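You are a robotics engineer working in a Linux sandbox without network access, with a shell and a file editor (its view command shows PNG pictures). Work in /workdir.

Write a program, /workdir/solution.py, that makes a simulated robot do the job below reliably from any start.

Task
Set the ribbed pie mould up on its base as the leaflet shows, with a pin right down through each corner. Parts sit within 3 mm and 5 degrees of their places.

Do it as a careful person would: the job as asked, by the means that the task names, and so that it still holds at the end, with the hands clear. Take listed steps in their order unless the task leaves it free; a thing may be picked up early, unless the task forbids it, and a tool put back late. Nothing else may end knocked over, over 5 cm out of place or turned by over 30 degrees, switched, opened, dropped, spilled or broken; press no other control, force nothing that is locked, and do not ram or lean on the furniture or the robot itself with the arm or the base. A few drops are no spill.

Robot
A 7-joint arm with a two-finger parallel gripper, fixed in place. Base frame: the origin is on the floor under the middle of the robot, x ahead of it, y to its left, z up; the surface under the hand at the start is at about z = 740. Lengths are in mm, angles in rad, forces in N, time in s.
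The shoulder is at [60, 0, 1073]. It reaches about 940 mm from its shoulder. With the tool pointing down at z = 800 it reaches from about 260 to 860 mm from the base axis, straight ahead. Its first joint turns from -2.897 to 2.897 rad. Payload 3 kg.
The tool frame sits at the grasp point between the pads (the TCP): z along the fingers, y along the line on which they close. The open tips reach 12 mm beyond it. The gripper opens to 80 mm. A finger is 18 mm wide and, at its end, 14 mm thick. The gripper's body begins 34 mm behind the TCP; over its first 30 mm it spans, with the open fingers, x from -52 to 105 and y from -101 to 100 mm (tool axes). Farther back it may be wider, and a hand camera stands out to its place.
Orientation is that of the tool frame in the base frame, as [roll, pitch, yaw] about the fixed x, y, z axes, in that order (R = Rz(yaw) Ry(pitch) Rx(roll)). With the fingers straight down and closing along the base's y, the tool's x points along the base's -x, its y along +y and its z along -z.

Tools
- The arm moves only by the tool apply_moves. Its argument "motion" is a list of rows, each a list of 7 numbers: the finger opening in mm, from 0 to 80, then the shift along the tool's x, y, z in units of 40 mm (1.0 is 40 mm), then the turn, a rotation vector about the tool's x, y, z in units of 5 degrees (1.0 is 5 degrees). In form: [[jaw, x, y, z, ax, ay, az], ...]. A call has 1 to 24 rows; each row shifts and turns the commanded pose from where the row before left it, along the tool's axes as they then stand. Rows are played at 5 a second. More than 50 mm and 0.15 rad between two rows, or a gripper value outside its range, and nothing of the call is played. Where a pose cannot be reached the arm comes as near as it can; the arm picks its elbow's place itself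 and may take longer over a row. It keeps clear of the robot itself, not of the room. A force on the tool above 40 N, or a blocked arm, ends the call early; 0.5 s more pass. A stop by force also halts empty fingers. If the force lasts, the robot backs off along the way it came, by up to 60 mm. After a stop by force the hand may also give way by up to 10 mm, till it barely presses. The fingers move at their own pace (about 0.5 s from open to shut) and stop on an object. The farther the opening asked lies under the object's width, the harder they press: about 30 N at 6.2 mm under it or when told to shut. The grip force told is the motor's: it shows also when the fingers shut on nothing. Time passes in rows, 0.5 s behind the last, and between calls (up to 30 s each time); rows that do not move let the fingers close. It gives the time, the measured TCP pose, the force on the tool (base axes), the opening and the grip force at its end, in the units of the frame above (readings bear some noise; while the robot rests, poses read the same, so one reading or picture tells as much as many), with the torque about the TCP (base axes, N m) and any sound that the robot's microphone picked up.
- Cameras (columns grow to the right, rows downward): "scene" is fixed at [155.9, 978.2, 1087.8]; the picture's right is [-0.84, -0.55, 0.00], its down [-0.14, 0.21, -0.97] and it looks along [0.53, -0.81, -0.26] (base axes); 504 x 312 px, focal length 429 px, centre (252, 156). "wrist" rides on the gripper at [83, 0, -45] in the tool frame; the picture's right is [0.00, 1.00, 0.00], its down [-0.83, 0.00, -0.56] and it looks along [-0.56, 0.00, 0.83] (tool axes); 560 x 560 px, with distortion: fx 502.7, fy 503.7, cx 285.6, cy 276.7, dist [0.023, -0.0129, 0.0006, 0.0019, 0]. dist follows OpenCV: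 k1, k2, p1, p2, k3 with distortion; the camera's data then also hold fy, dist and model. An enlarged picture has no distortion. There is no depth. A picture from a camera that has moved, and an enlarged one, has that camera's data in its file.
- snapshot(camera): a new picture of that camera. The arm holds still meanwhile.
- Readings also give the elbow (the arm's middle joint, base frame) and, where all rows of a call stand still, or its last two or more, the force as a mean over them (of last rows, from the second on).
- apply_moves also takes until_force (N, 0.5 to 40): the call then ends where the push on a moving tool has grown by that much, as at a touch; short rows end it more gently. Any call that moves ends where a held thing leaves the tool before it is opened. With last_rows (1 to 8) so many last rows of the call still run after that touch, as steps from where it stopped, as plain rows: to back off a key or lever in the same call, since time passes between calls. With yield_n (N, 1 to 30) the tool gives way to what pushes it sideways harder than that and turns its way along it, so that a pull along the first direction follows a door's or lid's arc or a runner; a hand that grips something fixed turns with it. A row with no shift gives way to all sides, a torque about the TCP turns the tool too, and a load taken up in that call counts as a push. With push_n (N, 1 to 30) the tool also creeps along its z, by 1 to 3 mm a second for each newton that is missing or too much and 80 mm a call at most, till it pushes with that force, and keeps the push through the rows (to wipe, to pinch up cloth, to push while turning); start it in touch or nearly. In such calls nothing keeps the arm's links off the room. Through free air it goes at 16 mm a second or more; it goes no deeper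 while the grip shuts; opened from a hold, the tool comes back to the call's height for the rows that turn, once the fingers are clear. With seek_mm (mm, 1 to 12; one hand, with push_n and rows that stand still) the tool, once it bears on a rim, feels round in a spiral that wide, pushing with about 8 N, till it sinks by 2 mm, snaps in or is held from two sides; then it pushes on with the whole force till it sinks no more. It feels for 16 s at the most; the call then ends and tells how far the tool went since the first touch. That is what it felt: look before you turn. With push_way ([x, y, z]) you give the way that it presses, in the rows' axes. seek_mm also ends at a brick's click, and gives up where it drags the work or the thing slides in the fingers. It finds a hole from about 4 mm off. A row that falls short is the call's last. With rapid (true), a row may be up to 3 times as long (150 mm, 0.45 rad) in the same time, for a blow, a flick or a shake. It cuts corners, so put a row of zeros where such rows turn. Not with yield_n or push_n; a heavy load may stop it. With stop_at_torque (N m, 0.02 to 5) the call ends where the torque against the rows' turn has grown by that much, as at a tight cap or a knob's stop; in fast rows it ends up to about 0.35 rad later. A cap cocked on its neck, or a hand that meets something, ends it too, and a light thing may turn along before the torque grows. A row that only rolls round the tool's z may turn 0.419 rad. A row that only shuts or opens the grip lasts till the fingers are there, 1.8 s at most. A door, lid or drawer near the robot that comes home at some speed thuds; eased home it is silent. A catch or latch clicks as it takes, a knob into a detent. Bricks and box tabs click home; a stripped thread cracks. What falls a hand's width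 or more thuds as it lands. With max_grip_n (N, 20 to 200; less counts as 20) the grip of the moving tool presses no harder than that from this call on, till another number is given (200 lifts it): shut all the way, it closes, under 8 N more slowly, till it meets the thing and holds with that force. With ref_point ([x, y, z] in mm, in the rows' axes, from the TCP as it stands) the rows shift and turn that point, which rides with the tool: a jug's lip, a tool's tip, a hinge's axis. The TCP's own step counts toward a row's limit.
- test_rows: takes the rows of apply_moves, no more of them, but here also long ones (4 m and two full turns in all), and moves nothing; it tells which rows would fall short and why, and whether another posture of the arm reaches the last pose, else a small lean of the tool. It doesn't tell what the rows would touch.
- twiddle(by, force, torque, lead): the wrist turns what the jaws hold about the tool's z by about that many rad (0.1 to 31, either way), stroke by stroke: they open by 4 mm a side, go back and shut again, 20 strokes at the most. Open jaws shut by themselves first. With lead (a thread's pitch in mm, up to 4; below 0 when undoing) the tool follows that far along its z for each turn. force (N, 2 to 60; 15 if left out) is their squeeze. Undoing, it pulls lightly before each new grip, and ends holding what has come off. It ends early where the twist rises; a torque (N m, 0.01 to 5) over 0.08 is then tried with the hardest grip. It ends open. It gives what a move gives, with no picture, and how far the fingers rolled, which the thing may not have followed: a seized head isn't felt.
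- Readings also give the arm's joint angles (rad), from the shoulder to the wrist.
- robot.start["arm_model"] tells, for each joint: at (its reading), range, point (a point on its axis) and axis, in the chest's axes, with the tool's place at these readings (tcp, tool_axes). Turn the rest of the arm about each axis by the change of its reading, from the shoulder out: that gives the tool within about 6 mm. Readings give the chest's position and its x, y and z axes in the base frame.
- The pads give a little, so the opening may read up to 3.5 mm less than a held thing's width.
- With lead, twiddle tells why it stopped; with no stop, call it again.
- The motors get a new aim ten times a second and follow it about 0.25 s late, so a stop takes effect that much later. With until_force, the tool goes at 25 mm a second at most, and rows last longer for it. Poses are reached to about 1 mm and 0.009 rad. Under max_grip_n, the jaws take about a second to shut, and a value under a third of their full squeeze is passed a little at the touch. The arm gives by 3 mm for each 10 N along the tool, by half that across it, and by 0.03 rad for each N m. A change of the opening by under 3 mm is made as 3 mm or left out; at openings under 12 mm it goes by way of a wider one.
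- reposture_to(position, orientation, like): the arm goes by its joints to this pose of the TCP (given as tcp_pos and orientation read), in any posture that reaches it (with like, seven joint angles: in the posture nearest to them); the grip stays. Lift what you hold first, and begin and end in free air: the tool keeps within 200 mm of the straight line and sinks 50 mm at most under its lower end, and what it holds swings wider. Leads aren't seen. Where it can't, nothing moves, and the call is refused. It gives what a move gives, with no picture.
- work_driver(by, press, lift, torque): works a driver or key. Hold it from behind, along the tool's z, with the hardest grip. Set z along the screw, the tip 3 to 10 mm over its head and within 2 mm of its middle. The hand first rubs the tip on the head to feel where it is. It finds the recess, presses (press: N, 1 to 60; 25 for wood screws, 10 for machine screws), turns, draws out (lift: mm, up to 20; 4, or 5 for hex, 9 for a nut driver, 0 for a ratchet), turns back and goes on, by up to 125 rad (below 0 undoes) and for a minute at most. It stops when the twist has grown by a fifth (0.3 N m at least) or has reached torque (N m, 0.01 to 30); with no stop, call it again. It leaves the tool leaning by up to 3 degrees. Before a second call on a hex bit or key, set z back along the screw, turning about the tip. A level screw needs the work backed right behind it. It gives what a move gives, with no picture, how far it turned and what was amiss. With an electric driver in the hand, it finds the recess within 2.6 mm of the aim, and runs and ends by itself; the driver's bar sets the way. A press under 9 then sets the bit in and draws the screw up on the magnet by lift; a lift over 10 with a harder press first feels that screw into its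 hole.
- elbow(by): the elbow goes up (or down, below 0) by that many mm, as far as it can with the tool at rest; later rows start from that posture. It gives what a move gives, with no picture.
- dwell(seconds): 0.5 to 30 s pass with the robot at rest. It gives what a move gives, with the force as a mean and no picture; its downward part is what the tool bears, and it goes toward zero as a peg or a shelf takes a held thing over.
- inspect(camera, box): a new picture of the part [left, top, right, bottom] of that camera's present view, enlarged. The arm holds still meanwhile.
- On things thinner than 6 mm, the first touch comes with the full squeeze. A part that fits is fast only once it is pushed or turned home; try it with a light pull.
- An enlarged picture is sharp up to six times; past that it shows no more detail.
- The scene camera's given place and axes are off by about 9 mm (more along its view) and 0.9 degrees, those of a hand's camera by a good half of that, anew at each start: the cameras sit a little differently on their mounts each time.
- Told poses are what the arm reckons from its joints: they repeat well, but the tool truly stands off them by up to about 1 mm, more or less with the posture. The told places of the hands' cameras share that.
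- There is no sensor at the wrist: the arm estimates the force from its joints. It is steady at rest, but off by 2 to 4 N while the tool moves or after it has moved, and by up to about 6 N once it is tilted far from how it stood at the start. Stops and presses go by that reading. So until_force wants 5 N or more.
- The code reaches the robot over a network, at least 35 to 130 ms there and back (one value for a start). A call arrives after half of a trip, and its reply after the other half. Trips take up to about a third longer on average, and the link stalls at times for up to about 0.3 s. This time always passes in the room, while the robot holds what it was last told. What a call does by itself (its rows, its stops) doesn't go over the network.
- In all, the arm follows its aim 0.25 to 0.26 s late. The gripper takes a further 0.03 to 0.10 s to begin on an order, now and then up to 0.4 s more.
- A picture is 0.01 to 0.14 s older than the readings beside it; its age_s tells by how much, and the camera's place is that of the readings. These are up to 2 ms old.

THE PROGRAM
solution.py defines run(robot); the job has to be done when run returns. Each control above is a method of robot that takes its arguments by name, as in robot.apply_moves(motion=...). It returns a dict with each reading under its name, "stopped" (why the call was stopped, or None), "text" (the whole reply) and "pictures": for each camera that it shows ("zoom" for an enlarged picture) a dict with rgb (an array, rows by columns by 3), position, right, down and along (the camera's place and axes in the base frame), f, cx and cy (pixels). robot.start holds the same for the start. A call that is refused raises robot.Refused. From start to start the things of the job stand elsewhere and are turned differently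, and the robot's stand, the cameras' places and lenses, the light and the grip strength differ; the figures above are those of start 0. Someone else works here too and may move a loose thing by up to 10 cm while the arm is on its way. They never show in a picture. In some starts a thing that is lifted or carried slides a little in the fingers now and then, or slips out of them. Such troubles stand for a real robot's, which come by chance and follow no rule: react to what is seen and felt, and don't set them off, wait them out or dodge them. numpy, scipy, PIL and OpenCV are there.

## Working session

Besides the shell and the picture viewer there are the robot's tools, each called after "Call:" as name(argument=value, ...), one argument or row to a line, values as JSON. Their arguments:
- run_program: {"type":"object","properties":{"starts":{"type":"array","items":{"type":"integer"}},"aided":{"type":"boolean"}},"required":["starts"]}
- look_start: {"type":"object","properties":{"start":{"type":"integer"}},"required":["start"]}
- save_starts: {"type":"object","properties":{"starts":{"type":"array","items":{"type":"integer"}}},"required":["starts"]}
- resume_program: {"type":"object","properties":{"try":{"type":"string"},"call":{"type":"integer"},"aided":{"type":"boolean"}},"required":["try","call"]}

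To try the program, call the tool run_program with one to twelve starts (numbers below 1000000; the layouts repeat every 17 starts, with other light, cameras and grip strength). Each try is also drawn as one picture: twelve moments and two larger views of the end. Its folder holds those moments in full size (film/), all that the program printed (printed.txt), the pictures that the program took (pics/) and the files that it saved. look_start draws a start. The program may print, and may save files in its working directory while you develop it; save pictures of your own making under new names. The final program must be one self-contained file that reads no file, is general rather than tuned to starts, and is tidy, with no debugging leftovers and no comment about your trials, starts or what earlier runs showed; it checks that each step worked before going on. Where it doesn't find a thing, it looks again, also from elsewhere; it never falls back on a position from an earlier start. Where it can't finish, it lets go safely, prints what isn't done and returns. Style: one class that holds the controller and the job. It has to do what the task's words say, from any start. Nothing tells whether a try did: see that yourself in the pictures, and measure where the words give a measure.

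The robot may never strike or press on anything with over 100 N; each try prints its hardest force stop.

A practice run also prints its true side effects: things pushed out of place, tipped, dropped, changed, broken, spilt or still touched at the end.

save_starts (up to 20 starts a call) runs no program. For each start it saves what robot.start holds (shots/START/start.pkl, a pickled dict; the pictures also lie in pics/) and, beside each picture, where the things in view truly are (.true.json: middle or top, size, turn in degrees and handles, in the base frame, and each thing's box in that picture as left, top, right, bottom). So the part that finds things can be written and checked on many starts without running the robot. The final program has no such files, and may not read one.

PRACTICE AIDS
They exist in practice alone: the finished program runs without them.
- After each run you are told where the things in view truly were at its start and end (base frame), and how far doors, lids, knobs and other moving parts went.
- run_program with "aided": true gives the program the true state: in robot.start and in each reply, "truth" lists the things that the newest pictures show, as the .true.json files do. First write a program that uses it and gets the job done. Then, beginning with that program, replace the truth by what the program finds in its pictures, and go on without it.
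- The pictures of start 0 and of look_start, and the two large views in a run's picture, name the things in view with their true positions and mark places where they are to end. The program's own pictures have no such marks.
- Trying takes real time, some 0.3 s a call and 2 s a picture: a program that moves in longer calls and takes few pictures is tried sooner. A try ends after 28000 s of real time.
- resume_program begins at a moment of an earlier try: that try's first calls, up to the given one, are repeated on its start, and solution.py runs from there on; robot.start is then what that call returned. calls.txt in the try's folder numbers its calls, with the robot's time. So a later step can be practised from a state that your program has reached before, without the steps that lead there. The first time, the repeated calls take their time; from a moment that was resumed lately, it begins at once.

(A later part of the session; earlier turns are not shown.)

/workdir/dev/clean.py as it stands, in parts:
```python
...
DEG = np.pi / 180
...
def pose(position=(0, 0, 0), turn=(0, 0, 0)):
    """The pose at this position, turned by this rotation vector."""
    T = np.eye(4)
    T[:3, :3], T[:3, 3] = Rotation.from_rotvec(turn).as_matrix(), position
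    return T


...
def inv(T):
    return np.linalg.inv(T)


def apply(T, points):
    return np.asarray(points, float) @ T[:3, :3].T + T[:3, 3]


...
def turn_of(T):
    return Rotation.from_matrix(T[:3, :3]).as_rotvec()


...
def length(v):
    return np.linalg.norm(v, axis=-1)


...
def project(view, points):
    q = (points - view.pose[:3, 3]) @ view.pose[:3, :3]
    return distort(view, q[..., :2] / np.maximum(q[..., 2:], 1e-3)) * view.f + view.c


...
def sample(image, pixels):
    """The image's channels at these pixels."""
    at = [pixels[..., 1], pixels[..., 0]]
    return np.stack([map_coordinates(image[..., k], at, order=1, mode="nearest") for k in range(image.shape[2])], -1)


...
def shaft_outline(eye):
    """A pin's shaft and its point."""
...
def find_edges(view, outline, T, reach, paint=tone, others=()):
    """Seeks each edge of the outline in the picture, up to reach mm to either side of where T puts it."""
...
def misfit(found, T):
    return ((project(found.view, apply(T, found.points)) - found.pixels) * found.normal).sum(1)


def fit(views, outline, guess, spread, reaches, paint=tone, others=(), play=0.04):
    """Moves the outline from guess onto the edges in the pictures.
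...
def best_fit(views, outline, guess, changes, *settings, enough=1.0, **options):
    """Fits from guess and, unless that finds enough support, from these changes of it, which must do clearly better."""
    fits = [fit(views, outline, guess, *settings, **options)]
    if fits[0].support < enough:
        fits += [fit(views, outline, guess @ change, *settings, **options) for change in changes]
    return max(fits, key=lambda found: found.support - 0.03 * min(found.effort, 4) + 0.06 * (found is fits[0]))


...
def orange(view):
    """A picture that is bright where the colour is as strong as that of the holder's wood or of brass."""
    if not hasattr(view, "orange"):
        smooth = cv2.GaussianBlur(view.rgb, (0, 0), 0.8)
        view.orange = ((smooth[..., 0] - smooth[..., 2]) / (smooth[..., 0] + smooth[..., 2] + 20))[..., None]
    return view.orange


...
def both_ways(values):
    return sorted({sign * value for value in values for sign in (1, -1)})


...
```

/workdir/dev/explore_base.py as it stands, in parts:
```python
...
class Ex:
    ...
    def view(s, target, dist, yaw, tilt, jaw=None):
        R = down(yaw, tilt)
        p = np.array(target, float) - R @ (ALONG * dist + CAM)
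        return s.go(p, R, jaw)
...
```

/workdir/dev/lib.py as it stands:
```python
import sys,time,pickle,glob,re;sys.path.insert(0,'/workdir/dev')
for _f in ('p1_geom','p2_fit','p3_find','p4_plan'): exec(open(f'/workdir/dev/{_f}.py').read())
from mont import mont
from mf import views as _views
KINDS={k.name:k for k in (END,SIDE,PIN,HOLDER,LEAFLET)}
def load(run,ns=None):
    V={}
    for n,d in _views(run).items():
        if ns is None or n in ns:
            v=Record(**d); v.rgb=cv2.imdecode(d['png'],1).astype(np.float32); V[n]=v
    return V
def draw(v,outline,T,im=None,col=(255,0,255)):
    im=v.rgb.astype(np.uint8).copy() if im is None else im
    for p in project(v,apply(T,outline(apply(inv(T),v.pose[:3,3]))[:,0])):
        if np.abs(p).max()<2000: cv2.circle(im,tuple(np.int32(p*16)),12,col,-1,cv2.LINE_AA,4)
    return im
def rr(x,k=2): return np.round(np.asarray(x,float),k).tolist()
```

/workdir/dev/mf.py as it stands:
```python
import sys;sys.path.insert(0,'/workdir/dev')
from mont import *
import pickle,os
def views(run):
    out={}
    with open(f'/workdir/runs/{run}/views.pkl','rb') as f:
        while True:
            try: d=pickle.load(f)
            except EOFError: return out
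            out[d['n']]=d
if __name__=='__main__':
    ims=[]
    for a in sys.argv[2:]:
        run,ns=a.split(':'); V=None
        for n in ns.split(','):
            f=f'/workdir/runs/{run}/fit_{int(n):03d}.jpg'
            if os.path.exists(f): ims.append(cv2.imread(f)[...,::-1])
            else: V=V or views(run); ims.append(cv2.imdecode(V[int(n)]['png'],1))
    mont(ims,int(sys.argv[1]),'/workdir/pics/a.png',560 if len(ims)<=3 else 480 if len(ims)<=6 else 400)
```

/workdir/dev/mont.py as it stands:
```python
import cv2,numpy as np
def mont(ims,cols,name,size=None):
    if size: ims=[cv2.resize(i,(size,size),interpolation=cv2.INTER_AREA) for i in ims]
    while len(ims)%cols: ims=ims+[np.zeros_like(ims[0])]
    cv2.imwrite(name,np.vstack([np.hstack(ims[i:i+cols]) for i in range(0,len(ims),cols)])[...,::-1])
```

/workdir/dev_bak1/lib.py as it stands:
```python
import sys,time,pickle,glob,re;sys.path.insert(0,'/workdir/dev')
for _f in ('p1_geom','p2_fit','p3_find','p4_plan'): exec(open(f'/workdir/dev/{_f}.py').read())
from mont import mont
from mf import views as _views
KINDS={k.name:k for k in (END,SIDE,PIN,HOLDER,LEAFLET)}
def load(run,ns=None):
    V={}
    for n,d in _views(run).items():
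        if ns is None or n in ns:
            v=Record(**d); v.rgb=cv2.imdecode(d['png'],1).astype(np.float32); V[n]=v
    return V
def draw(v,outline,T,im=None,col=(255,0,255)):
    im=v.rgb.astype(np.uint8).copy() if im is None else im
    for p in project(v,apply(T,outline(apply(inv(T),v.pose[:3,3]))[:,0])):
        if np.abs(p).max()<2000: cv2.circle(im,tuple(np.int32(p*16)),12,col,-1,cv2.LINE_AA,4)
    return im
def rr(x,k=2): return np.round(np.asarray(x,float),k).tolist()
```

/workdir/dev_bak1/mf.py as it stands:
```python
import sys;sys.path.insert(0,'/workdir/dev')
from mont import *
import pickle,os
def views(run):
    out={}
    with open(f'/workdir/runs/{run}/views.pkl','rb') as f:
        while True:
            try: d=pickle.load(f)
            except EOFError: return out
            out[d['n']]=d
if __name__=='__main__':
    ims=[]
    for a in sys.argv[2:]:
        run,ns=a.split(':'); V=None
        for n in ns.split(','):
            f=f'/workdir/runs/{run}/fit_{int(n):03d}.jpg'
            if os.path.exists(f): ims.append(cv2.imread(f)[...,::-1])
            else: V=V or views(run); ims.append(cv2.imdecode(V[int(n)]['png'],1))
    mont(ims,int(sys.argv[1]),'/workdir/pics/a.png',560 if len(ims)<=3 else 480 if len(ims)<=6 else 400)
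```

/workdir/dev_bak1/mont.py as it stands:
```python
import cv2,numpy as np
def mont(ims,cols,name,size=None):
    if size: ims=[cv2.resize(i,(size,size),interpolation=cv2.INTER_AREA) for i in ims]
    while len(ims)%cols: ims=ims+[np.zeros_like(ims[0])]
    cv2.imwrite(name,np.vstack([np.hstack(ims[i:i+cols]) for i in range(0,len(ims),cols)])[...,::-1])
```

View /workdir/pics/a.png

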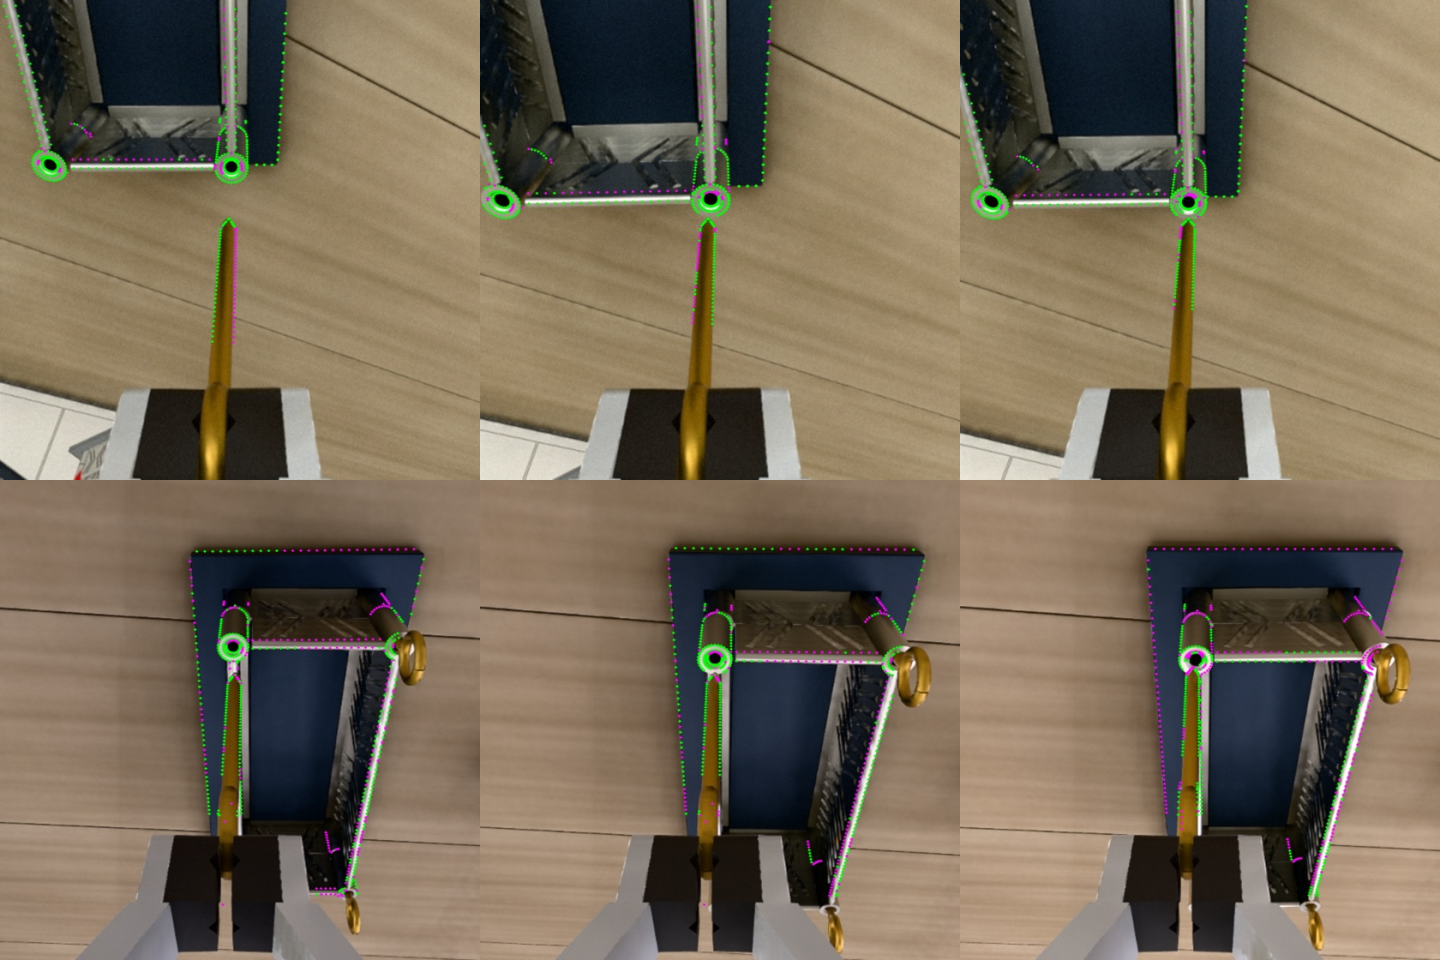

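```bash
cd /workdir && cat > dev/t9.py <<'EOF'
from lib import *
import os
def point_outline(eye):
    e = shaft_outline(eye)
    return np.concatenate([e[12:30:2], e[42:60:2], e[60:]])
def measure(view, taken, met):
    guess = view.tool @ taken; s = None
    if not met:
        slid = best_fit([view], point_outline, guess, [pose((0, 0, -by)) for by in range(4, 22, 4)], (0, 1, 8, 0.02, 0, 0), (3, 2, 1.2, 0.6), orange)
        s = (inv(guess) @ slid.pose)[2, 3]; sup = slid.support
        if s < -3.5 and slid.support > 0.5: guess = slid.pose
    f = best_fit([view], point_outline, guess, [pose(turn=(0, t * DEG, 0)) for t in both_ways(range(3, 30, 3))], (0.5, 0.7, 0.7, 0.02, 0.03, 0), (2.5, 1.8, 1.2, 0.6), orange, enough=0.6)
    return f, s, None if met else sup
if __name__ == '__main__':
  for run in sorted(os.listdir('/workdir/runs')):
    if run < '020' or not os.path.exists(f'/workdir/runs/{run}/views.pkl'): continue
    V = load(run); taken = None
    for n, v in V.items():
        if not (v.held and v.held[0] == 'pin'): taken = None; continue
        if taken is None: taken = v.held[1]; k = 0
        k += 1
        f, s, sup = measure(v, taken, False)
        c = apply(f.pose, (0, 0, -33))
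        near = [x for x in v.truth or [] if 'ring pin' in x['name'] and length(x['centre'] - c) < 40]
        D = inv(v.tool @ taken) @ f.pose
        print(run, n, k, 'slide', rr(s, 1), rr(sup), 'sup', rr(f.support), 'd', rr(D[:3, 3], 1), rr(turn_of(D) / DEG, 1), 'err', [(rr((x['centre'] - c) @ f.pose[:3, :3], 1), x['tilt']) for x in near])
EOF
python dev/t9.py
```

```text
020_start1 85 1 slide 1.0 0.56 sup 0.56 d [0.0, 0.1, 0.0] [0.0, -0.4, 0.0] err [([0.4, 0.4, 0.3], 0)]
020_start1 86 2 slide 1.0 0.52 sup 0.55 d [0.0, 0.1, 0.0] [0.0, -0.4, -0.0] err [([1.3, 0.4, 0.0], 1)]
020_start1 92 1 slide 1.3 0.83 sup 0.81 d [0.0, -0.2, 0.0] [0.0, -0.5, 0.0] err [([0.9, -0.1, 0.3], 0)]
020_start1 93 2 slide -1.4 0.41 sup 0.41 d [-0.0, 0.0, -0.0] [0.1, 0.6, -0.0] err [([1.2, -0.2, 0.9], 14)]
020_start1 94 3 slide -0.1 0.72 sup 0.73 d [0.0, -0.1, -0.0] [-0.1, 0.0, 0.0] err [([0.8, 1.0, 1.1], 1)]
020_start1 95 4 slide 0.9 0.88 sup 0.88 d [0.0, -0.2, 0.0] [0.0, -0.4, -0.0] err [([0.4, 0.6, 0.7], 2)]
020_start10 68 1 slide 0.1 0.85 sup 0.85 d [-0.0, -0.1, 0.0] [-0.0, -0.0, 0.0] err [([0.8, 0.5, 1.1], 0)]
020_start10 69 2 slide 0.0 0.7 sup 0.7 d [-0.0, 0.0, 0.0] [0.1, -0.0, 0.0] err [([1.5, 1.0, 0.9], 0)]
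020_start10 76 1 slide 1.3 0.44 sup 0.44 d [0.0, -0.0, 0.0] [-0.1, -0.6, 0.0] err [([1.7, 0.7, 1.3], 0)]
020_start10 77 2 slide 1.4 0.45 sup 0.45 d [0.0, -0.0, 0.0] [-0.1, -0.6, -0.0] err [([1.0, 0.8, 1.0], 1)]
020_start10 83 1 slide 2.4 0.84 sup 0.87 d [0.1, -0.1, 0.1] [-0.1, -1.0, 0.0] err [([1.8, 0.6, 1.2], 0)]
020_start10 84 2 slide 2.1 0.84 sup 0.82 d [0.1, -0.2, 0.1] [0.0, -0.9, 0.0] err [([1.8, 0.9, 1.1], 1)]
020_start10 90 1 slide -14.6 0.78 sup 0.78 d [0.0, -0.1, -14.6] [0.0, -0.0, 0.0] err [([1.5, -1.0, -0.9], 1)]
020_start10 91 2 slide -14.6 0.71 sup 0.68 d [0.0, 0.0, -14.6] [-0.3, -0.0, 0.0] err [([1.5, -1.1, -0.3], 1)]
020_start10 92 3 slide -18.2 0.85 sup 0.85 d [-0.0, -0.6, -18.2] [0.1, -0.0, 0.0] err [([0.9, -0.4, 2.7], 0)]
020_start10 98 1 slide 0.5 0.57 sup 0.44 d [0.0, 0.0, 0.0] [0.0, -0.2, 0.0] err [([1.0, 0.8, 1.5], 1)]
020_start10 99 2 slide 0.3 0.45 sup 0.45 d [0.0, -0.0, 0.0] [-0.0, -0.1, 0.0] err [([1.0, 0.4, 1.3], 3)]
020_start10 100 3 slide 0.1 0.44 sup 0.44 d [0.0, 0.0, 0.0] [-0.0, -0.1, -0.0] err [([1.4, 0.5, 1.7], 3)]
020_start10 101 4 slide 0.0 0.47 sup 0.49 d [0.0, 0.0, -0.0] [0.0, -0.0, -0.0] err [([1.3, 0.5, 1.3], 3)]
020_start10 102 5 slide -0.3 0.56 sup 0.48 d [-0.0, 0.0, -0.0] [0.0, 0.1, -0.0] err [([1.0, 0.8, 1.5], 3)]
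020_start3 62 1 slide 0.1 0.89 sup 0.89 d [0.0, 0.2, -0.0] [0.1, -0.1, 0.0] err [([0.5, -1.0, -0.2], 0)]
020_start3 63 2 slide 0.2 0.85 sup 0.82 d [0.0, -0.1, 0.0] [0.1, -0.1, -0.0] err [([1.2, -0.4, 0.9], 0)]
020_start3 69 1 slide 0.3 0.85 sup 0.85 d [0.0, -0.2, 0.0] [0.1, -0.2, -0.0] err [([1.4, -0.7, 0.6], 0)]
020_start3 70 2 slide 0.3 0.8 sup 0.8 d [0.0, -0.2, 0.0] [0.2, -0.1, 0.0] err [([0.9, -0.8, -0.1], 1)]
020_start3 71 3 slide -0.1 0.66 sup 0.65 d [0.0, 0.1, -0.0] [0.1, 0.0, 0.0] err [([1.4, -1.2, -0.2], 4)]
020_start3 72 4 slide -0.6 0.73 sup 0.68 d [-0.0, -0.1, -0.0] [0.0, 0.3, 0.0] err [([1.1, -0.5, 1.0], 4)]
020_start3 73 5 slide -0.7 0.83 sup 0.8 d [-0.0, -0.2, -0.0] [0.1, 0.3, -0.0] err [([1.0, -0.5, -0.1], 4)]
020_start3 74 6 slide -1.4 0.91 sup 0.73 d [-0.0, 0.1, -0.1] [0.1, 0.6, 0.0] err [([1.1, -0.6, 0.7], 4)]
020_start3 81 1 slide 1.2 0.85 sup 0.83 d [0.0, -0.2, 0.0] [0.0, -0.6, -0.0] err [([0.8, 2.0, 0.3], 1)]
020_start3 82 2 slide 1.2 0.7 sup 0.7 d [0.0, -0.2, 0.0] [0.1, -0.6, 0.0] err [([0.2, 1.4, -0.1], 0)]
020_start3 89 1 slide 1.1 0.91 sup 0.91 d [0.0, 0.2, 0.0] [0.0, -0.5, -0.0] err [([1.1, 1.1, 0.6], 0)]
020_start3 90 2 slide 0.9 0.73 sup 0.74 d [0.0, -0.2, 0.0] [0.1, -0.4, 0.0] err [([0.3, 1.5, -0.0], 0)]
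020_start6 94 1 slide -0.6 0.67 sup 0.64 d [-0.0, 0.3, -0.0] [0.8, 0.3, 0.0] err [([1.3, -1.5, -2.8], 1)]
020_start6 95 2 slide -0.6 0.64 sup 0.61 d [-0.0, 0.3, -0.0] [0.8, 0.3, 0.0] err [([1.2, -1.2, -3.5], 0)]
020_start6 101 1 slide -0.7 0.85 sup 0.78 d [-0.0, 0.4, -0.0] [0.7, 0.3, 0.0] err [([1.4, -0.7, -3.4], 0)]
020_start6 102 2 slide -3.0 0.61 sup 0.58 d [-0.1, 0.4, -0.1] [1.2, 0.9, -0.0] err [([2.1, -1.6, -3.1], 15)]
020_start6 103 3 slide -0.1 0.64 sup 0.64 d [-0.0, 0.3, -0.0] [0.9, 0.1, 0.0] err [([1.1, -0.1, -3.4], 1)]
020_start6 104 4 slide -2.9 0.61 sup 0.64 d [-0.1, 0.4, -0.1] [1.1, 1.3, 0.0] err [([1.9, -0.9, -2.8], 14)]
020_start6 105 5 slide -0.2 0.65 sup 0.63 d [-0.0, 0.3, -0.0] [0.9, 0.1, -0.0] err [([1.3, -0.6, -3.4], 3)]
020_start6 106 6 slide -2.9 0.59 sup 0.64 d [-0.1, 0.4, -0.1] [1.3, 0.9, -0.0] err [([2.1, -1.4, -3.3], 15)]
020_start6 115 1 slide -0.4 0.66 sup 0.63 d [-0.0, 0.3, -0.0] [0.9, 0.2, -0.0] err [([0.5, -1.0, -1.9], 1)]
020_start6 116 2 slide -0.4 0.65 sup 0.64 d [-0.0, 0.3, -0.0] [0.9, 0.2, -0.0] err [([1.3, -0.5, -2.3], 0)]
020_start6 122 1 slide -0.1 0.63 sup 0.6 d [0.0, 0.1, -0.0] [0.3, 0.0, -0.0] err [([0.5, -0.8, -2.7], 1)]
020_start6 123 2 slide 0.0 0.67 sup 0.64 d [0.0, 0.1, -0.0] [0.3, -0.0, -0.0] err [([0.5, -1.1, -2.2], 3)]
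020_start6 129 1 slide -1.2 0.92 sup 0.87 d [-0.0, 0.4, -0.1] [0.9, 0.6, -0.0] err [([1.3, -0.9, -3.1], 1)]
020_start6 130 2 slide -2.3 0.62 sup 0.64 d [-0.1, 0.4, -0.1] [1.1, 1.1, 0.0] err [([1.6, -1.2, -2.3], 14)]
020_start6 131 3 slide -1.0 0.95 sup 0.83 d [-0.0, 0.5, -0.1] [1.0, 0.4, 0.0] err [([0.9, -0.8, -2.7], 2)]
020_start6 132 4 slide -2.4 0.61 sup 0.59 d [-0.1, 0.4, -0.1] [1.1, 1.1, 0.0] err [([1.3, -1.6, -2.9], 14)]
020_start6 133 5 slide -1.3 0.68 sup 0.61 d [-0.0, 0.4, -0.1] [0.9, 0.6, -0.0] err [([1.8, -1.5, -2.5], 2)]
020_start6 134 6 slide -2.4 0.59 sup 0.59 d [-0.1, 0.4, -0.1] [1.1, 1.1, 0.0] err [([1.4, -0.7, -2.8], 14)]
020_start6 178 1 slide 1.4 0.78 sup 0.8 d [0.1, 0.5, 0.0] [1.1, -0.7, -0.0] err [([0.4, -1.1, -2.5], 0)]
020_start6 179 2 slide -1.0 0.62 sup 0.56 d [-0.0, 0.4, -0.0] [1.2, 0.5, 0.0] err [([1.4, -0.6, -2.1], 14)]
020_start6 180 3 slide 0.2 0.7 sup 0.62 d [0.0, 0.4, 0.0] [0.8, -0.1, -0.0] err [([0.7, -0.5, -2.2], 1)]
020_start6 181 4 slide -1.1 0.61 sup 0.61 d [-0.0, 0.4, -0.1] [1.1, 0.5, -0.0] err [([1.8, -1.5, -2.1], 14)]
020_start6 182 5 slide 1.8 0.65 sup 0.65 d [0.1, 0.3, 0.1] [0.9, -0.9, 0.0] err [([0.8, -0.8, -1.9], 1)]
020_start6 183 6 slide -1.1 0.64 sup 0.56 d [-0.0, 0.4, -0.1] [1.0, 0.5, -0.0] err [([1.5, -0.6, -1.9], 14)]
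025_start1 50 1 slide 0.1 0.59 sup 0.59 d [0.0, 0.1, -0.0] [-0.1, -0.0, -0.0] err [([0.8, 0.7, 0.7], 0)]
025_start1 51 2 slide 0.3 0.48 sup 0.46 d [0.0, -0.0, 0.0] [-0.1, -0.1, 0.0] err [([0.6, 0.3, 0.4], 0)]
025_start1 52 3 slide 0.3 0.44 sup 0.5 d [0.0, 0.0, 0.0] [-0.0, -0.1, -0.0] err [([0.4, -0.2, -0.1], 4)]
025_start1 53 4 slide 0.3 0.5 sup 0.5 d [0.0, 0.0, 0.0] [0.0, -0.1, -0.0] err [([0.2, 1.1, 0.1], 6)]
025_start1 54 5 slide -1.7 0.77 sup 0.79 d [-0.0, -0.0, -0.0] [0.1, 0.7, -0.0] err [([1.7, 0.6, 0.4], 14)]
025_start1 55 6 slide 0.3 0.65 sup 0.67 d [0.0, 0.1, 0.0] [-0.0, -0.1, 0.0] err [([0.5, 0.4, 0.5], 7)]
025_start1 56 7 slide 0.2 0.61 sup 0.64 d [0.0, -0.0, 0.0] [-0.0, -0.1, 0.0] err [([-0.0, 0.3, -0.1], 6)]
025_start1 65 1 slide 0.0 0.0 sup 0.42 d [-0.0, -0.1, -0.0] [-0.4, -26.9, -0.1] err [([4.6, 0.9, -7.4], 24)]
025_start1 66 2 slide -4.7 0.04 sup 0.4 d [-0.0, -0.1, -0.0] [-0.3, -26.9, -0.1] err [([4.6, 0.1, -7.6], 24)]
025_start1 121 1 slide 2.4 0.63 sup 0.59 d [0.1, 0.1, 0.1] [0.1, -1.0, -0.0] err [([0.6, 0.4, 1.7], 0)]
025_start1 122 2 slide 2.7 0.52 sup 0.48 d [0.0, -0.1, -0.0] [-0.4, -9.1, -0.0] err [([-5.2, 0.5, 2.2], 1)]
025_start1 142 1 slide -0.0 0.13 sup 0.6 d [-0.2, -0.3, -0.2] [-1.1, 13.3, 0.1] err [([1.0, 0.6, -0.7], 14)]
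025_start1 143 2 slide -1.1 0.16 sup 0.74 d [-0.1, -0.5, -0.3] [-1.6, 13.0, 0.2] err [([0.1, 2.1, -1.0], 0)]
025_start1 144 3 slide 2.3 0.03 sup 0.82 d [0.1, -0.4, -0.2] [-1.4, 13.1, 0.2] err [([0.1, 2.1, -0.5], 0)]
025_start1 150 1 slide 1.5 0.8 sup 0.83 d [0.0, -0.2, 0.0] [-0.0, -0.6, 0.0] err [([-0.4, 1.0, 1.2], 0)]
025_start1 151 2 slide 1.5 0.87 sup 0.89 d [0.0, -0.2, 0.0] [0.1, -0.7, -0.0] err [([0.1, 0.3, 1.4], 0)]
025_start1 158 1 slide 1.1 0.49 sup 0.49 d [0.0, -0.0, 0.0] [0.0, -0.5, 0.0] err [([0.5, -0.1, 1.3], 1)]
025_start1 159 2 slide 0.8 0.47 sup 0.45 d [0.0, 0.0, 0.0] [0.0, -0.4, 0.0] err [([0.6, 0.2, 1.4], 1)]
025_start6 50 1 slide -0.5 0.51 sup 0.48 d [-0.0, -0.0, -0.0] [0.0, 0.2, -0.0] err [([-0.1, 0.1, 0.0], 1)]
025_start6 51 2 slide -0.4 0.59 sup 0.56 d [-0.0, 0.0, -0.0] [0.1, 0.2, 0.0] err [([0.2, -0.5, 0.0], 1)]
025_start6 57 1 slide 0.4 0.98 sup 0.98 d [0.0, -0.0, 0.0] [-0.2, -0.2, -0.0] err [([0.4, 0.5, 0.0], 1)]
025_start6 58 2 slide 1.0 0.8 sup 0.8 d [0.0, -0.1, 0.0] [-0.1, -0.5, 0.0] err [([0.7, 0.1, 0.5], 1)]
025_start6 64 1 slide 1.0 0.87 sup 0.87 d [0.0, -0.1, 0.0] [-0.1, -0.5, 0.0] err [([0.4, 0.0, 0.2], 0)]
025_start6 65 2 slide 1.8 0.82 sup 0.87 d [0.0, -0.1, 0.1] [0.1, -0.8, -0.0] err [([0.8, -0.4, 0.3], 0)]
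025_start6 71 1 slide -0.9 0.61 sup 0.54 d [-0.0, 0.0, -0.0] [0.1, 0.4, 0.0] err [([0.2, 0.0, 0.2], 1)]
025_start6 72 2 slide -1.2 0.59 sup 0.49 d [-0.0, 0.0, -0.1] [0.0, 0.6, 0.0] err [([-0.4, -0.2, -0.1], 0)]
```

```bash
cd /workdir && cat > dev/t10.py <<'EOF'
from t9 import *
import matplotlib; matplotlib.use('Agg'); import matplotlib.pyplot as plt
cases=[('025_start1',51),('025_start1',122),('025_start1',158),('025_start6',50),('025_start6',57),('020_start10',76),('020_start10',99),('020_start1',85),('020_start3',62)]
fig,ax=plt.subplots(3,6,figsize=(18,9))
for i,(run,n) in enumerate(cases):
    V=load(run); k=n
    while V[k-1].held: k-=1
    v=V[n]; f=fit([v],point_outline,v.tool@V[k].held[1],(0.5,0.7,0.7,0.02,0.03,0),(2.5,1.8,1.2,0.6),orange,play=0.25)
    ys=np.arange(-5,5,0.1); P=np.array([[ (0,y,z) for y in ys] for z in np.arange(-70,-50,1.)])
    px=project(v,apply(f.pose,P)); a=ax[i//3,2*(i%3)]
    a.plot(ys,sample(orange(v),px).mean(0)[:,0]*255,'k'); 
    for c,col in enumerate('rgb'): a.plot(ys,sample(v.rgb,px).mean(0)[:,c],col)
    a.axvline(-2.4);a.axvline(2.4); a.set_title(f'{run} {n} {f.support:.2f}')
    t=project(v,apply(f.pose,(0,0,-72))).astype(int); ax[i//3,2*(i%3)+1].imshow(v.rgb[t[1]-30:t[1]+30,t[0]-30:t[0]+30].astype(np.uint8))
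plt.tight_layout(); plt.savefig('/workdir/pics/a.png',dpi=75)
EOF
cd dev && python t10.py
```

```text
Traceback (most recent call last):
  File "/workdir/dev/t10.py", line 2, in <module>
    import matplotlib; matplotlib.use('Agg'); import matplotlib.pyplot as plt
    ^^^^^^^^^^^^^^^^^
ModuleNotFoundError: No module named 'matplotlib'
```

View /workdir/pics/a.png

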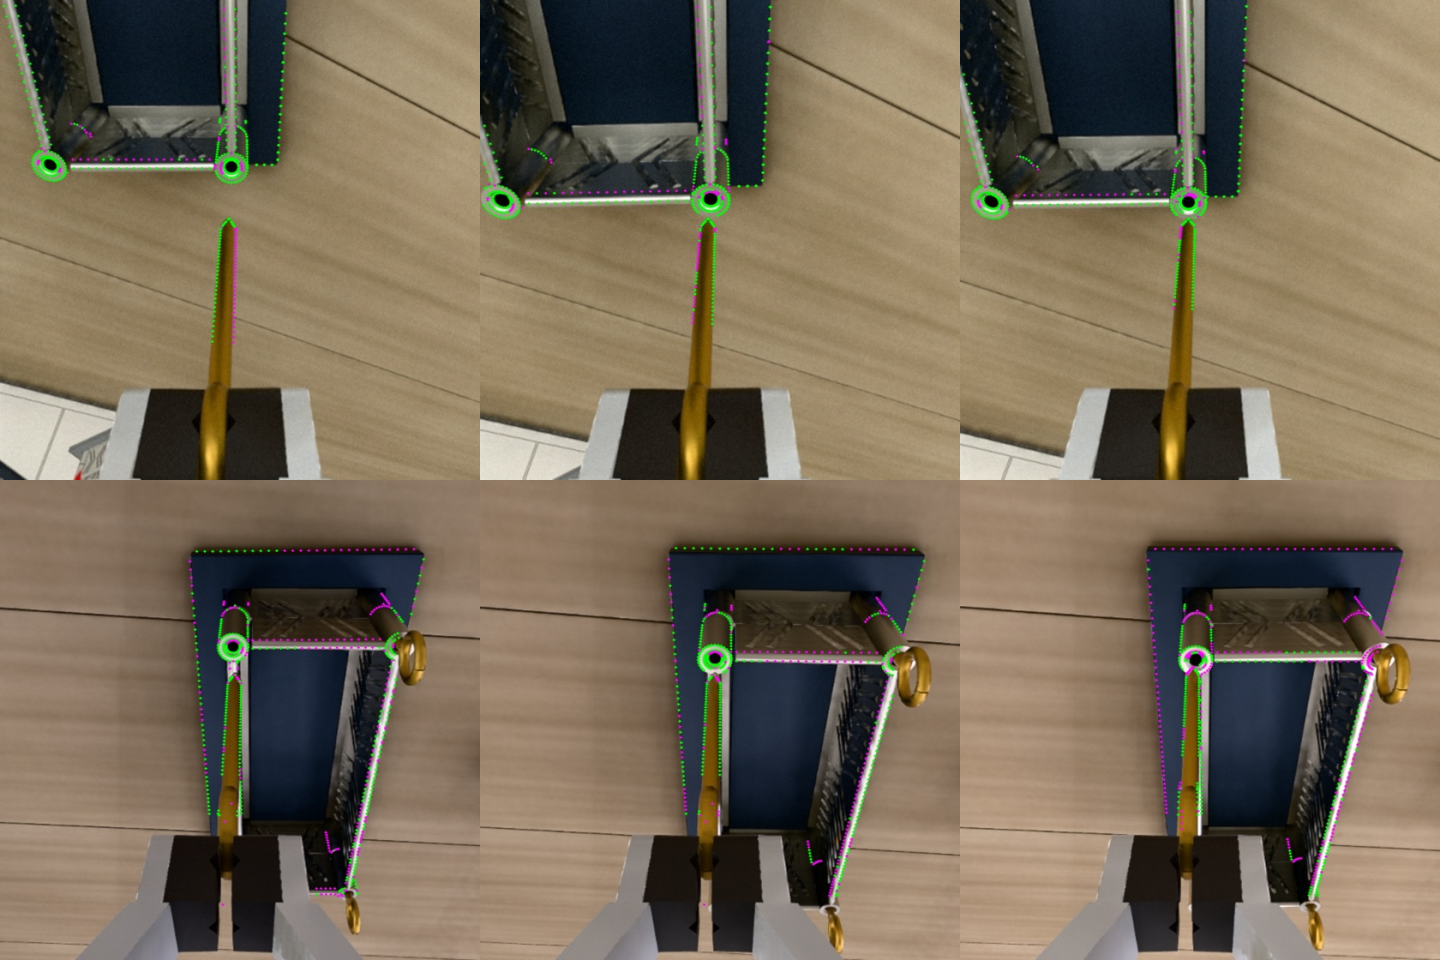

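```bash
cd /workdir && cat > dev/t10.py <<'EOF'
from t9 import *
cases=[('025_start1',51),('025_start1',122),('025_start1',158),('025_start6',50),('025_start6',57),('020_start10',76),('020_start10',99),('020_start1',85),('020_start3',62),('020_start10',90),('020_start10',91)]
for i,(run,n) in enumerate(cases):
    V=load(run); k=n
    while V[k-1].held: k-=1
    v=V[n]; g=v.tool@V[k].held[1]
    if n in (90,91) and run=='020_start10': g=g@pose((0,0,-14.6))
    f=fit([v],point_outline,g,(0.5,0.7,0.7,0.02,0.03,0),(2.5,1.8,1.2,0.8),orange,play=0.25)
    e=find_edges(v,point_outline,f.pose,1.0,orange); m=misfit(e,f.pose)/e.scale
    out=np.sign(e.points[:,1]*e.normal[:,0])
    sh=np.arange(len(m))<18; cone=(~sh)&(np.arange(len(m))<34)
    print(run,n,rr(f.support),'narrower by (mm per flank) shaft',rr(np.abs(np.median(m[:9])-np.median(m[9:18]))/2),rr([np.median(m[:9]),np.median(m[9:18])]),'cone',rr([np.median(m[18:26]),np.median(m[26:34])]),'tip',rr(np.median(m[34:])),'w',rr([e.weight[sh].mean(),e.weight[cone].mean(),e.weight[34:].mean()]), 'sign', out[[0,9]])
EOF
cd dev && python t10.py
```

```text
025_start1 51 0.91 narrower by (mm per flank) shaft 0.42 [-0.47, 0.37] cone [0.03, -0.04] tip 0.06 w [1.0, 0.82, 0.96] sign [-1.  1.]
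025_start1 122 0.78 narrower by (mm per flank) shaft 0.41 [-0.35, 0.48] cone [-0.04, 0.51] tip 0.03 w [1.0, 0.73, 1.0] sign [-1.  1.]
025_start1 158 0.95 narrower by (mm per flank) shaft 0.37 [-0.4, 0.35] cone [0.01, -0.05] tip 0.05 w [1.0, 0.87, 0.98] sign [-1.  1.]
025_start6 50 0.94 narrower by (mm per flank) shaft 0.41 [-0.44, 0.39] cone [-0.02, 0.01] tip -0.06 w [1.0, 0.88, 0.88] sign [-1.  1.]
025_start6 57 0.98 narrower by (mm per flank) shaft 0.02 [-0.03, 0.01] cone [0.05, 0.03] tip 0.02 w [1.0, 0.99, 0.87] sign [-1.  1.]
020_start10 76 0.92 narrower by (mm per flank) shaft 0.45 [-0.47, 0.43] cone [0.02, -0.02] tip 0.05 w [1.0, 0.83, 0.97] sign [-1.  1.]
020_start10 99 0.93 narrower by (mm per flank) shaft 0.41 [-0.39, 0.44] cone [0.05, -0.06] tip 0.05 w [1.0, 0.83, 1.0] sign [-1.  1.]
020_start1 85 0.92 narrower by (mm per flank) shaft 0.39 [-0.3, 0.48] cone [0.04, -0.01] tip 0.04 w [1.0, 0.85, 0.97] sign [-1.  1.]
020_start3 62 0.96 narrower by (mm per flank) shaft 0.03 [-0.1, -0.03] cone [0.18, 0.04] tip 0.03 w [1.0, 0.89, 1.0] sign [-1.  1.]
020_start10 90 0.82 narrower by (mm per flank) shaft 0.14 [-0.08, 0.2] cone [-0.09, -0.32] tip -0.02 w [1.0, 0.79, 0.8] sign [-1.  1.]
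020_start10 91 0.76 narrower by (mm per flank) shaft 0.05 [-0.08, 0.02] cone [-0.23, -0.5] tip -0.03 w [1.0, 0.71, 0.85] sign [-1.  1.]
```

```bash
cd /workdir && python - <<'EOF'
s=open('dev/t9.py').read()
s=s.replace("(3, 2, 1.2, 0.6), orange)","(3, 2, 1.2, 0.8), orange, play=0.25)").replace("(2.5, 1.8, 1.2, 0.6), orange, enough=0.6)","(2.5, 1.8, 1.2, 0.8), orange, enough=0.62, play=0.25)")
open('dev/t9.py','w').write(s)
EOF
cd dev; python t9.py | awk '{print}' | cut -c1-150 | grep -v "start6 1[0-9][0-9]"
```

```text
020_start1 85 1 slide 1.0 0.92 sup 0.92 d [0.0, 0.1, 0.0] [0.1, -0.4, 0.0] err [([0.3, 0.4, 0.3], 0)]
020_start1 86 2 slide 1.0 0.93 sup 0.93 d [0.0, 0.0, 0.0] [0.0, -0.4, 0.0] err [([1.3, 0.5, 0.0], 1)]
020_start1 92 1 slide 1.2 0.89 sup 0.91 d [0.0, -0.1, 0.0] [-0.0, -0.4, 0.0] err [([0.9, -0.2, 0.3], 0)]
020_start1 93 2 slide -1.3 1.0 sup 1.0 d [-0.0, 0.0, -0.0] [0.1, 0.6, -0.0] err [([1.2, -0.2, 0.9], 14)]
020_start1 94 3 slide 0.0 0.82 sup 0.83 d [-0.0, -0.1, -0.0] [-0.1, 0.0, 0.0] err [([0.8, 1.0, 1.1], 1)]
020_start1 95 4 slide 0.9 0.95 sup 0.95 d [0.0, -0.1, 0.0] [-0.0, -0.4, -0.0] err [([0.5, 0.6, 0.7], 2)]
020_start10 68 1 slide -0.0 0.89 sup 0.89 d [-0.0, -0.1, 0.0] [-0.0, 0.0, 0.0] err [([0.8, 0.5, 1.1], 0)]
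020_start10 69 2 slide -0.1 0.94 sup 0.94 d [-0.0, -0.0, 0.0] [0.1, 0.0, -0.0] err [([1.5, 1.0, 0.9], 0)]
020_start10 76 1 slide 1.3 0.92 sup 0.92 d [0.0, -0.0, 0.0] [-0.1, -0.6, 0.0] err [([1.7, 0.7, 1.3], 0)]
020_start10 77 2 slide 1.4 0.93 sup 0.94 d [0.0, -0.0, 0.0] [-0.1, -0.6, -0.0] err [([1.0, 0.8, 1.0], 1)]
020_start10 83 1 slide 2.4 0.9 sup 0.91 d [0.1, -0.1, 0.1] [-0.1, -0.9, 0.0] err [([1.8, 0.5, 1.2], 0)]
020_start10 84 2 slide 2.1 0.9 sup 0.91 d [0.1, -0.1, 0.1] [-0.0, -0.9, 0.0] err [([1.8, 0.9, 1.1], 1)]
020_start10 90 1 slide -14.6 0.82 sup 0.82 d [0.0, -0.1, -14.6] [-0.0, -0.0, 0.0] err [([1.5, -1.1, -0.9], 1)]
020_start10 91 2 slide -14.6 0.76 sup 0.76 d [0.0, -0.0, -14.6] [-0.2, -0.0, 0.0] err [([1.5, -1.1, -0.2], 1)]
020_start10 92 3 slide -18.2 0.93 sup 0.93 d [-0.0, -0.4, -18.2] [-0.1, -0.0, 0.0] err [([0.9, -0.5, 2.7], 0)]
020_start10 98 1 slide 0.5 0.88 sup 0.88 d [0.0, 0.0, 0.0] [0.0, -0.2, 0.0] err [([1.0, 0.8, 1.5], 1)]
020_start10 99 2 slide 0.3 0.92 sup 0.93 d [0.0, -0.0, 0.0] [-0.0, -0.1, 0.0] err [([1.0, 0.4, 1.3], 3)]
020_start10 100 3 slide 0.1 0.93 sup 0.93 d [0.0, 0.0, -0.0] [-0.0, -0.0, -0.0] err [([1.4, 0.5, 1.7], 3)]
020_start10 101 4 slide -0.0 0.92 sup 0.92 d [0.0, 0.0, -0.0] [-0.0, 0.0, 0.0] err [([1.3, 0.5, 1.3], 3)]
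020_start10 102 5 slide -0.3 0.91 sup 0.91 d [-0.0, 0.0, -0.0] [-0.0, 0.1, -0.0] err [([1.0, 0.8, 1.5], 3)]
020_start3 62 1 slide 0.1 0.96 sup 0.96 d [0.0, 0.2, -0.0] [0.1, -0.0, -0.0] err [([0.5, -1.0, -0.2], 0)]
020_start3 63 2 slide 0.1 0.96 sup 0.96 d [0.0, -0.1, 0.0] [0.1, -0.1, -0.0] err [([1.2, -0.4, 0.9], 0)]
020_start3 69 1 slide 0.2 0.97 sup 0.97 d [0.0, -0.1, 0.0] [0.1, -0.1, -0.0] err [([1.4, -0.8, 0.6], 0)]
020_start3 70 2 slide 0.2 0.96 sup 0.96 d [0.0, -0.1, 0.0] [0.1, -0.1, 0.0] err [([1.0, -0.9, -0.1], 1)]
020_start3 71 3 slide -0.1 0.94 sup 0.94 d [0.0, 0.1, -0.0] [0.2, 0.0, 0.0] err [([1.4, -1.1, -0.2], 4)]
020_start3 72 4 slide -0.6 0.93 sup 0.92 d [-0.0, -0.1, -0.0] [0.1, 0.3, 0.0] err [([1.1, -0.5, 1.0], 4)]
020_start3 73 5 slide -0.8 0.9 sup 0.89 d [-0.0, -0.1, -0.0] [0.1, 0.3, -0.0] err [([1.1, -0.6, -0.1], 4)]
020_start3 74 6 slide -1.4 0.94 sup 0.94 d [-0.0, 0.0, -0.1] [0.1, 0.6, -0.0] err [([1.1, -0.5, 0.7], 4)]
020_start3 81 1 slide 1.2 0.95 sup 0.95 d [0.0, -0.2, 0.0] [0.0, -0.6, -0.0] err [([0.8, 2.0, 0.3], 1)]
020_start3 82 2 slide 1.2 0.96 sup 0.96 d [0.0, -0.1, 0.0] [0.0, -0.6, 0.0] err [([0.2, 1.3, -0.1], 0)]
020_start3 89 1 slide 1.1 0.91 sup 0.92 d [0.0, 0.2, 0.0] [0.1, -0.5, -0.0] err [([1.2, 1.1, 0.6], 0)]
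020_start3 90 2 slide 0.9 0.93 sup 0.94 d [0.0, -0.1, 0.0] [0.1, -0.4, -0.0] err [([0.3, 1.5, -0.0], 0)]
020_start6 94 1 slide -0.6 0.72 sup 0.7 d [-0.0, 0.3, -0.0] [0.8, 0.3, -0.0] err [([1.3, -1.5, -2.8], 1)]
020_start6 95 2 slide -0.5 0.68 sup 0.68 d [-0.0, 0.3, -0.0] [0.8, 0.2, -0.0] err [([1.2, -1.2, -3.5], 0)]
025_start1 50 1 slide 0.1 0.88 sup 0.88 d [0.0, 0.0, -0.0] [-0.0, -0.0, -0.0] err [([0.8, 0.7, 0.7], 0)]
025_start1 51 2 slide 0.2 0.91 sup 0.91 d [0.0, -0.0, 0.0] [-0.1, -0.1, 0.0] err [([0.6, 0.3, 0.4], 0)]
025_start1 52 3 slide 0.3 0.89 sup 0.89 d [0.0, 0.0, 0.0] [-0.0, -0.1, -0.0] err [([0.4, -0.2, -0.1], 4)]
025_start1 53 4 slide 0.3 0.86 sup 0.86 d [0.0, 0.0, 0.0] [0.0, -0.1, -0.0] err [([0.2, 1.1, 0.1], 6)]
025_start1 54 5 slide -1.5 1.0 sup 1.0 d [-0.0, -0.0, -0.0] [0.0, 0.6, 0.0] err [([1.6, 0.6, 0.4], 14)]
025_start1 55 6 slide 0.4 0.92 sup 0.92 d [0.0, 0.0, 0.0] [-0.0, -0.1, 0.0] err [([0.5, 0.4, 0.5], 7)]
025_start1 56 7 slide 0.2 0.91 sup 0.91 d [0.0, -0.0, 0.0] [-0.0, -0.1, 0.0] err [([-0.0, 0.3, -0.1], 6)]
025_start1 65 1 slide 0.0 0.0 sup 0.42 d [-0.0, -0.1, -0.0] [-0.3, -26.9, -0.1] err [([4.6, 0.9, -7.4], 24)]
025_start1 66 2 slide -4.6 0.04 sup 0.42 d [-0.0, -0.1, -0.0] [-0.3, -26.9, -0.1] err [([4.6, 0.1, -7.5], 24)]
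025_start1 121 1 slide 2.4 0.94 sup 0.95 d [0.1, 0.1, 0.1] [0.1, -1.0, 0.0] err [([0.6, 0.4, 1.7], 0)]
025_start1 122 2 slide 2.7 0.68 sup 0.78 d [0.1, 0.0, 0.1] [0.0, -1.1, 0.0] err [([-0.9, 0.2, 1.6], 1)]
025_start1 142 1 slide -0.0 0.13 sup 0.94 d [-0.2, -0.3, -0.2] [-1.1, 13.2, 0.1] err [([0.9, 0.6, -0.7], 14)]
025_start1 143 2 slide -1.1 0.16 sup 0.72 d [0.0, -0.4, -0.2] [-1.5, 13.9, 0.2] err [([0.5, 2.0, -1.1], 0)]
025_start1 144 3 slide 1.4 0.04 sup 0.88 d [-0.1, -0.4, -0.2] [-1.3, 12.9, 0.1] err [([0.1, 2.0, -0.5], 0)]
025_start1 150 1 slide 1.3 0.88 sup 0.89 d [0.0, -0.1, 0.0] [-0.0, -0.5, 0.0] err [([-0.3, 1.0, 1.2], 0)]
025_start1 151 2 slide 1.4 0.92 sup 0.92 d [0.0, -0.1, 0.0] [0.0, -0.6, -0.0] err [([0.1, 0.2, 1.4], 0)]
025_start1 158 1 slide 1.1 0.94 sup 0.95 d [0.0, -0.0, 0.0] [0.0, -0.5, -0.0] err [([0.5, -0.1, 1.3], 1)]
025_start1 159 2 slide 0.9 0.93 sup 0.93 d [0.0, 0.0, 0.0] [0.0, -0.4, 0.0] err [([0.6, 0.2, 1.4], 1)]
025_start6 50 1 slide -0.4 0.94 sup 0.94 d [-0.0, -0.0, -0.0] [0.0, 0.2, -0.0] err [([-0.1, 0.1, 0.0], 1)]
025_start6 51 2 slide -0.4 0.95 sup 0.95 d [-0.0, 0.0, -0.0] [0.1, 0.2, 0.0] err [([0.2, -0.4, 0.0], 1)]
025_start6 57 1 slide 0.4 0.98 sup 0.98 d [0.0, -0.0, 0.0] [-0.2, -0.2, -0.0] err [([0.4, 0.5, 0.0], 1)]
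025_start6 58 2 slide 1.0 0.95 sup 0.95 d [0.0, -0.1, 0.0] [-0.2, -0.5, 0.0] err [([0.7, 0.1, 0.5], 1)]
025_start6 64 1 slide 1.0 0.96 sup 0.96 d [0.0, -0.1, 0.0] [-0.1, -0.5, 0.0] err [([0.4, -0.0, 0.2], 0)]
025_start6 65 2 slide 1.7 0.87 sup 0.91 d [0.0, -0.1, 0.1] [0.1, -0.7, 0.0] err [([0.9, -0.5, 0.3], 0)]
025_start6 71 1 slide -0.8 0.93 sup 0.93 d [-0.0, 0.0, -0.0] [0.1, 0.4, 0.0] err [([0.2, 0.0, 0.2], 1)]
025_start6 72 2 slide -1.2 0.91 sup 0.91 d [-0.0, 0.0, -0.1] [0.0, 0.6, 0.0] err [([-0.5, -0.2, -0.1], 0)]
```

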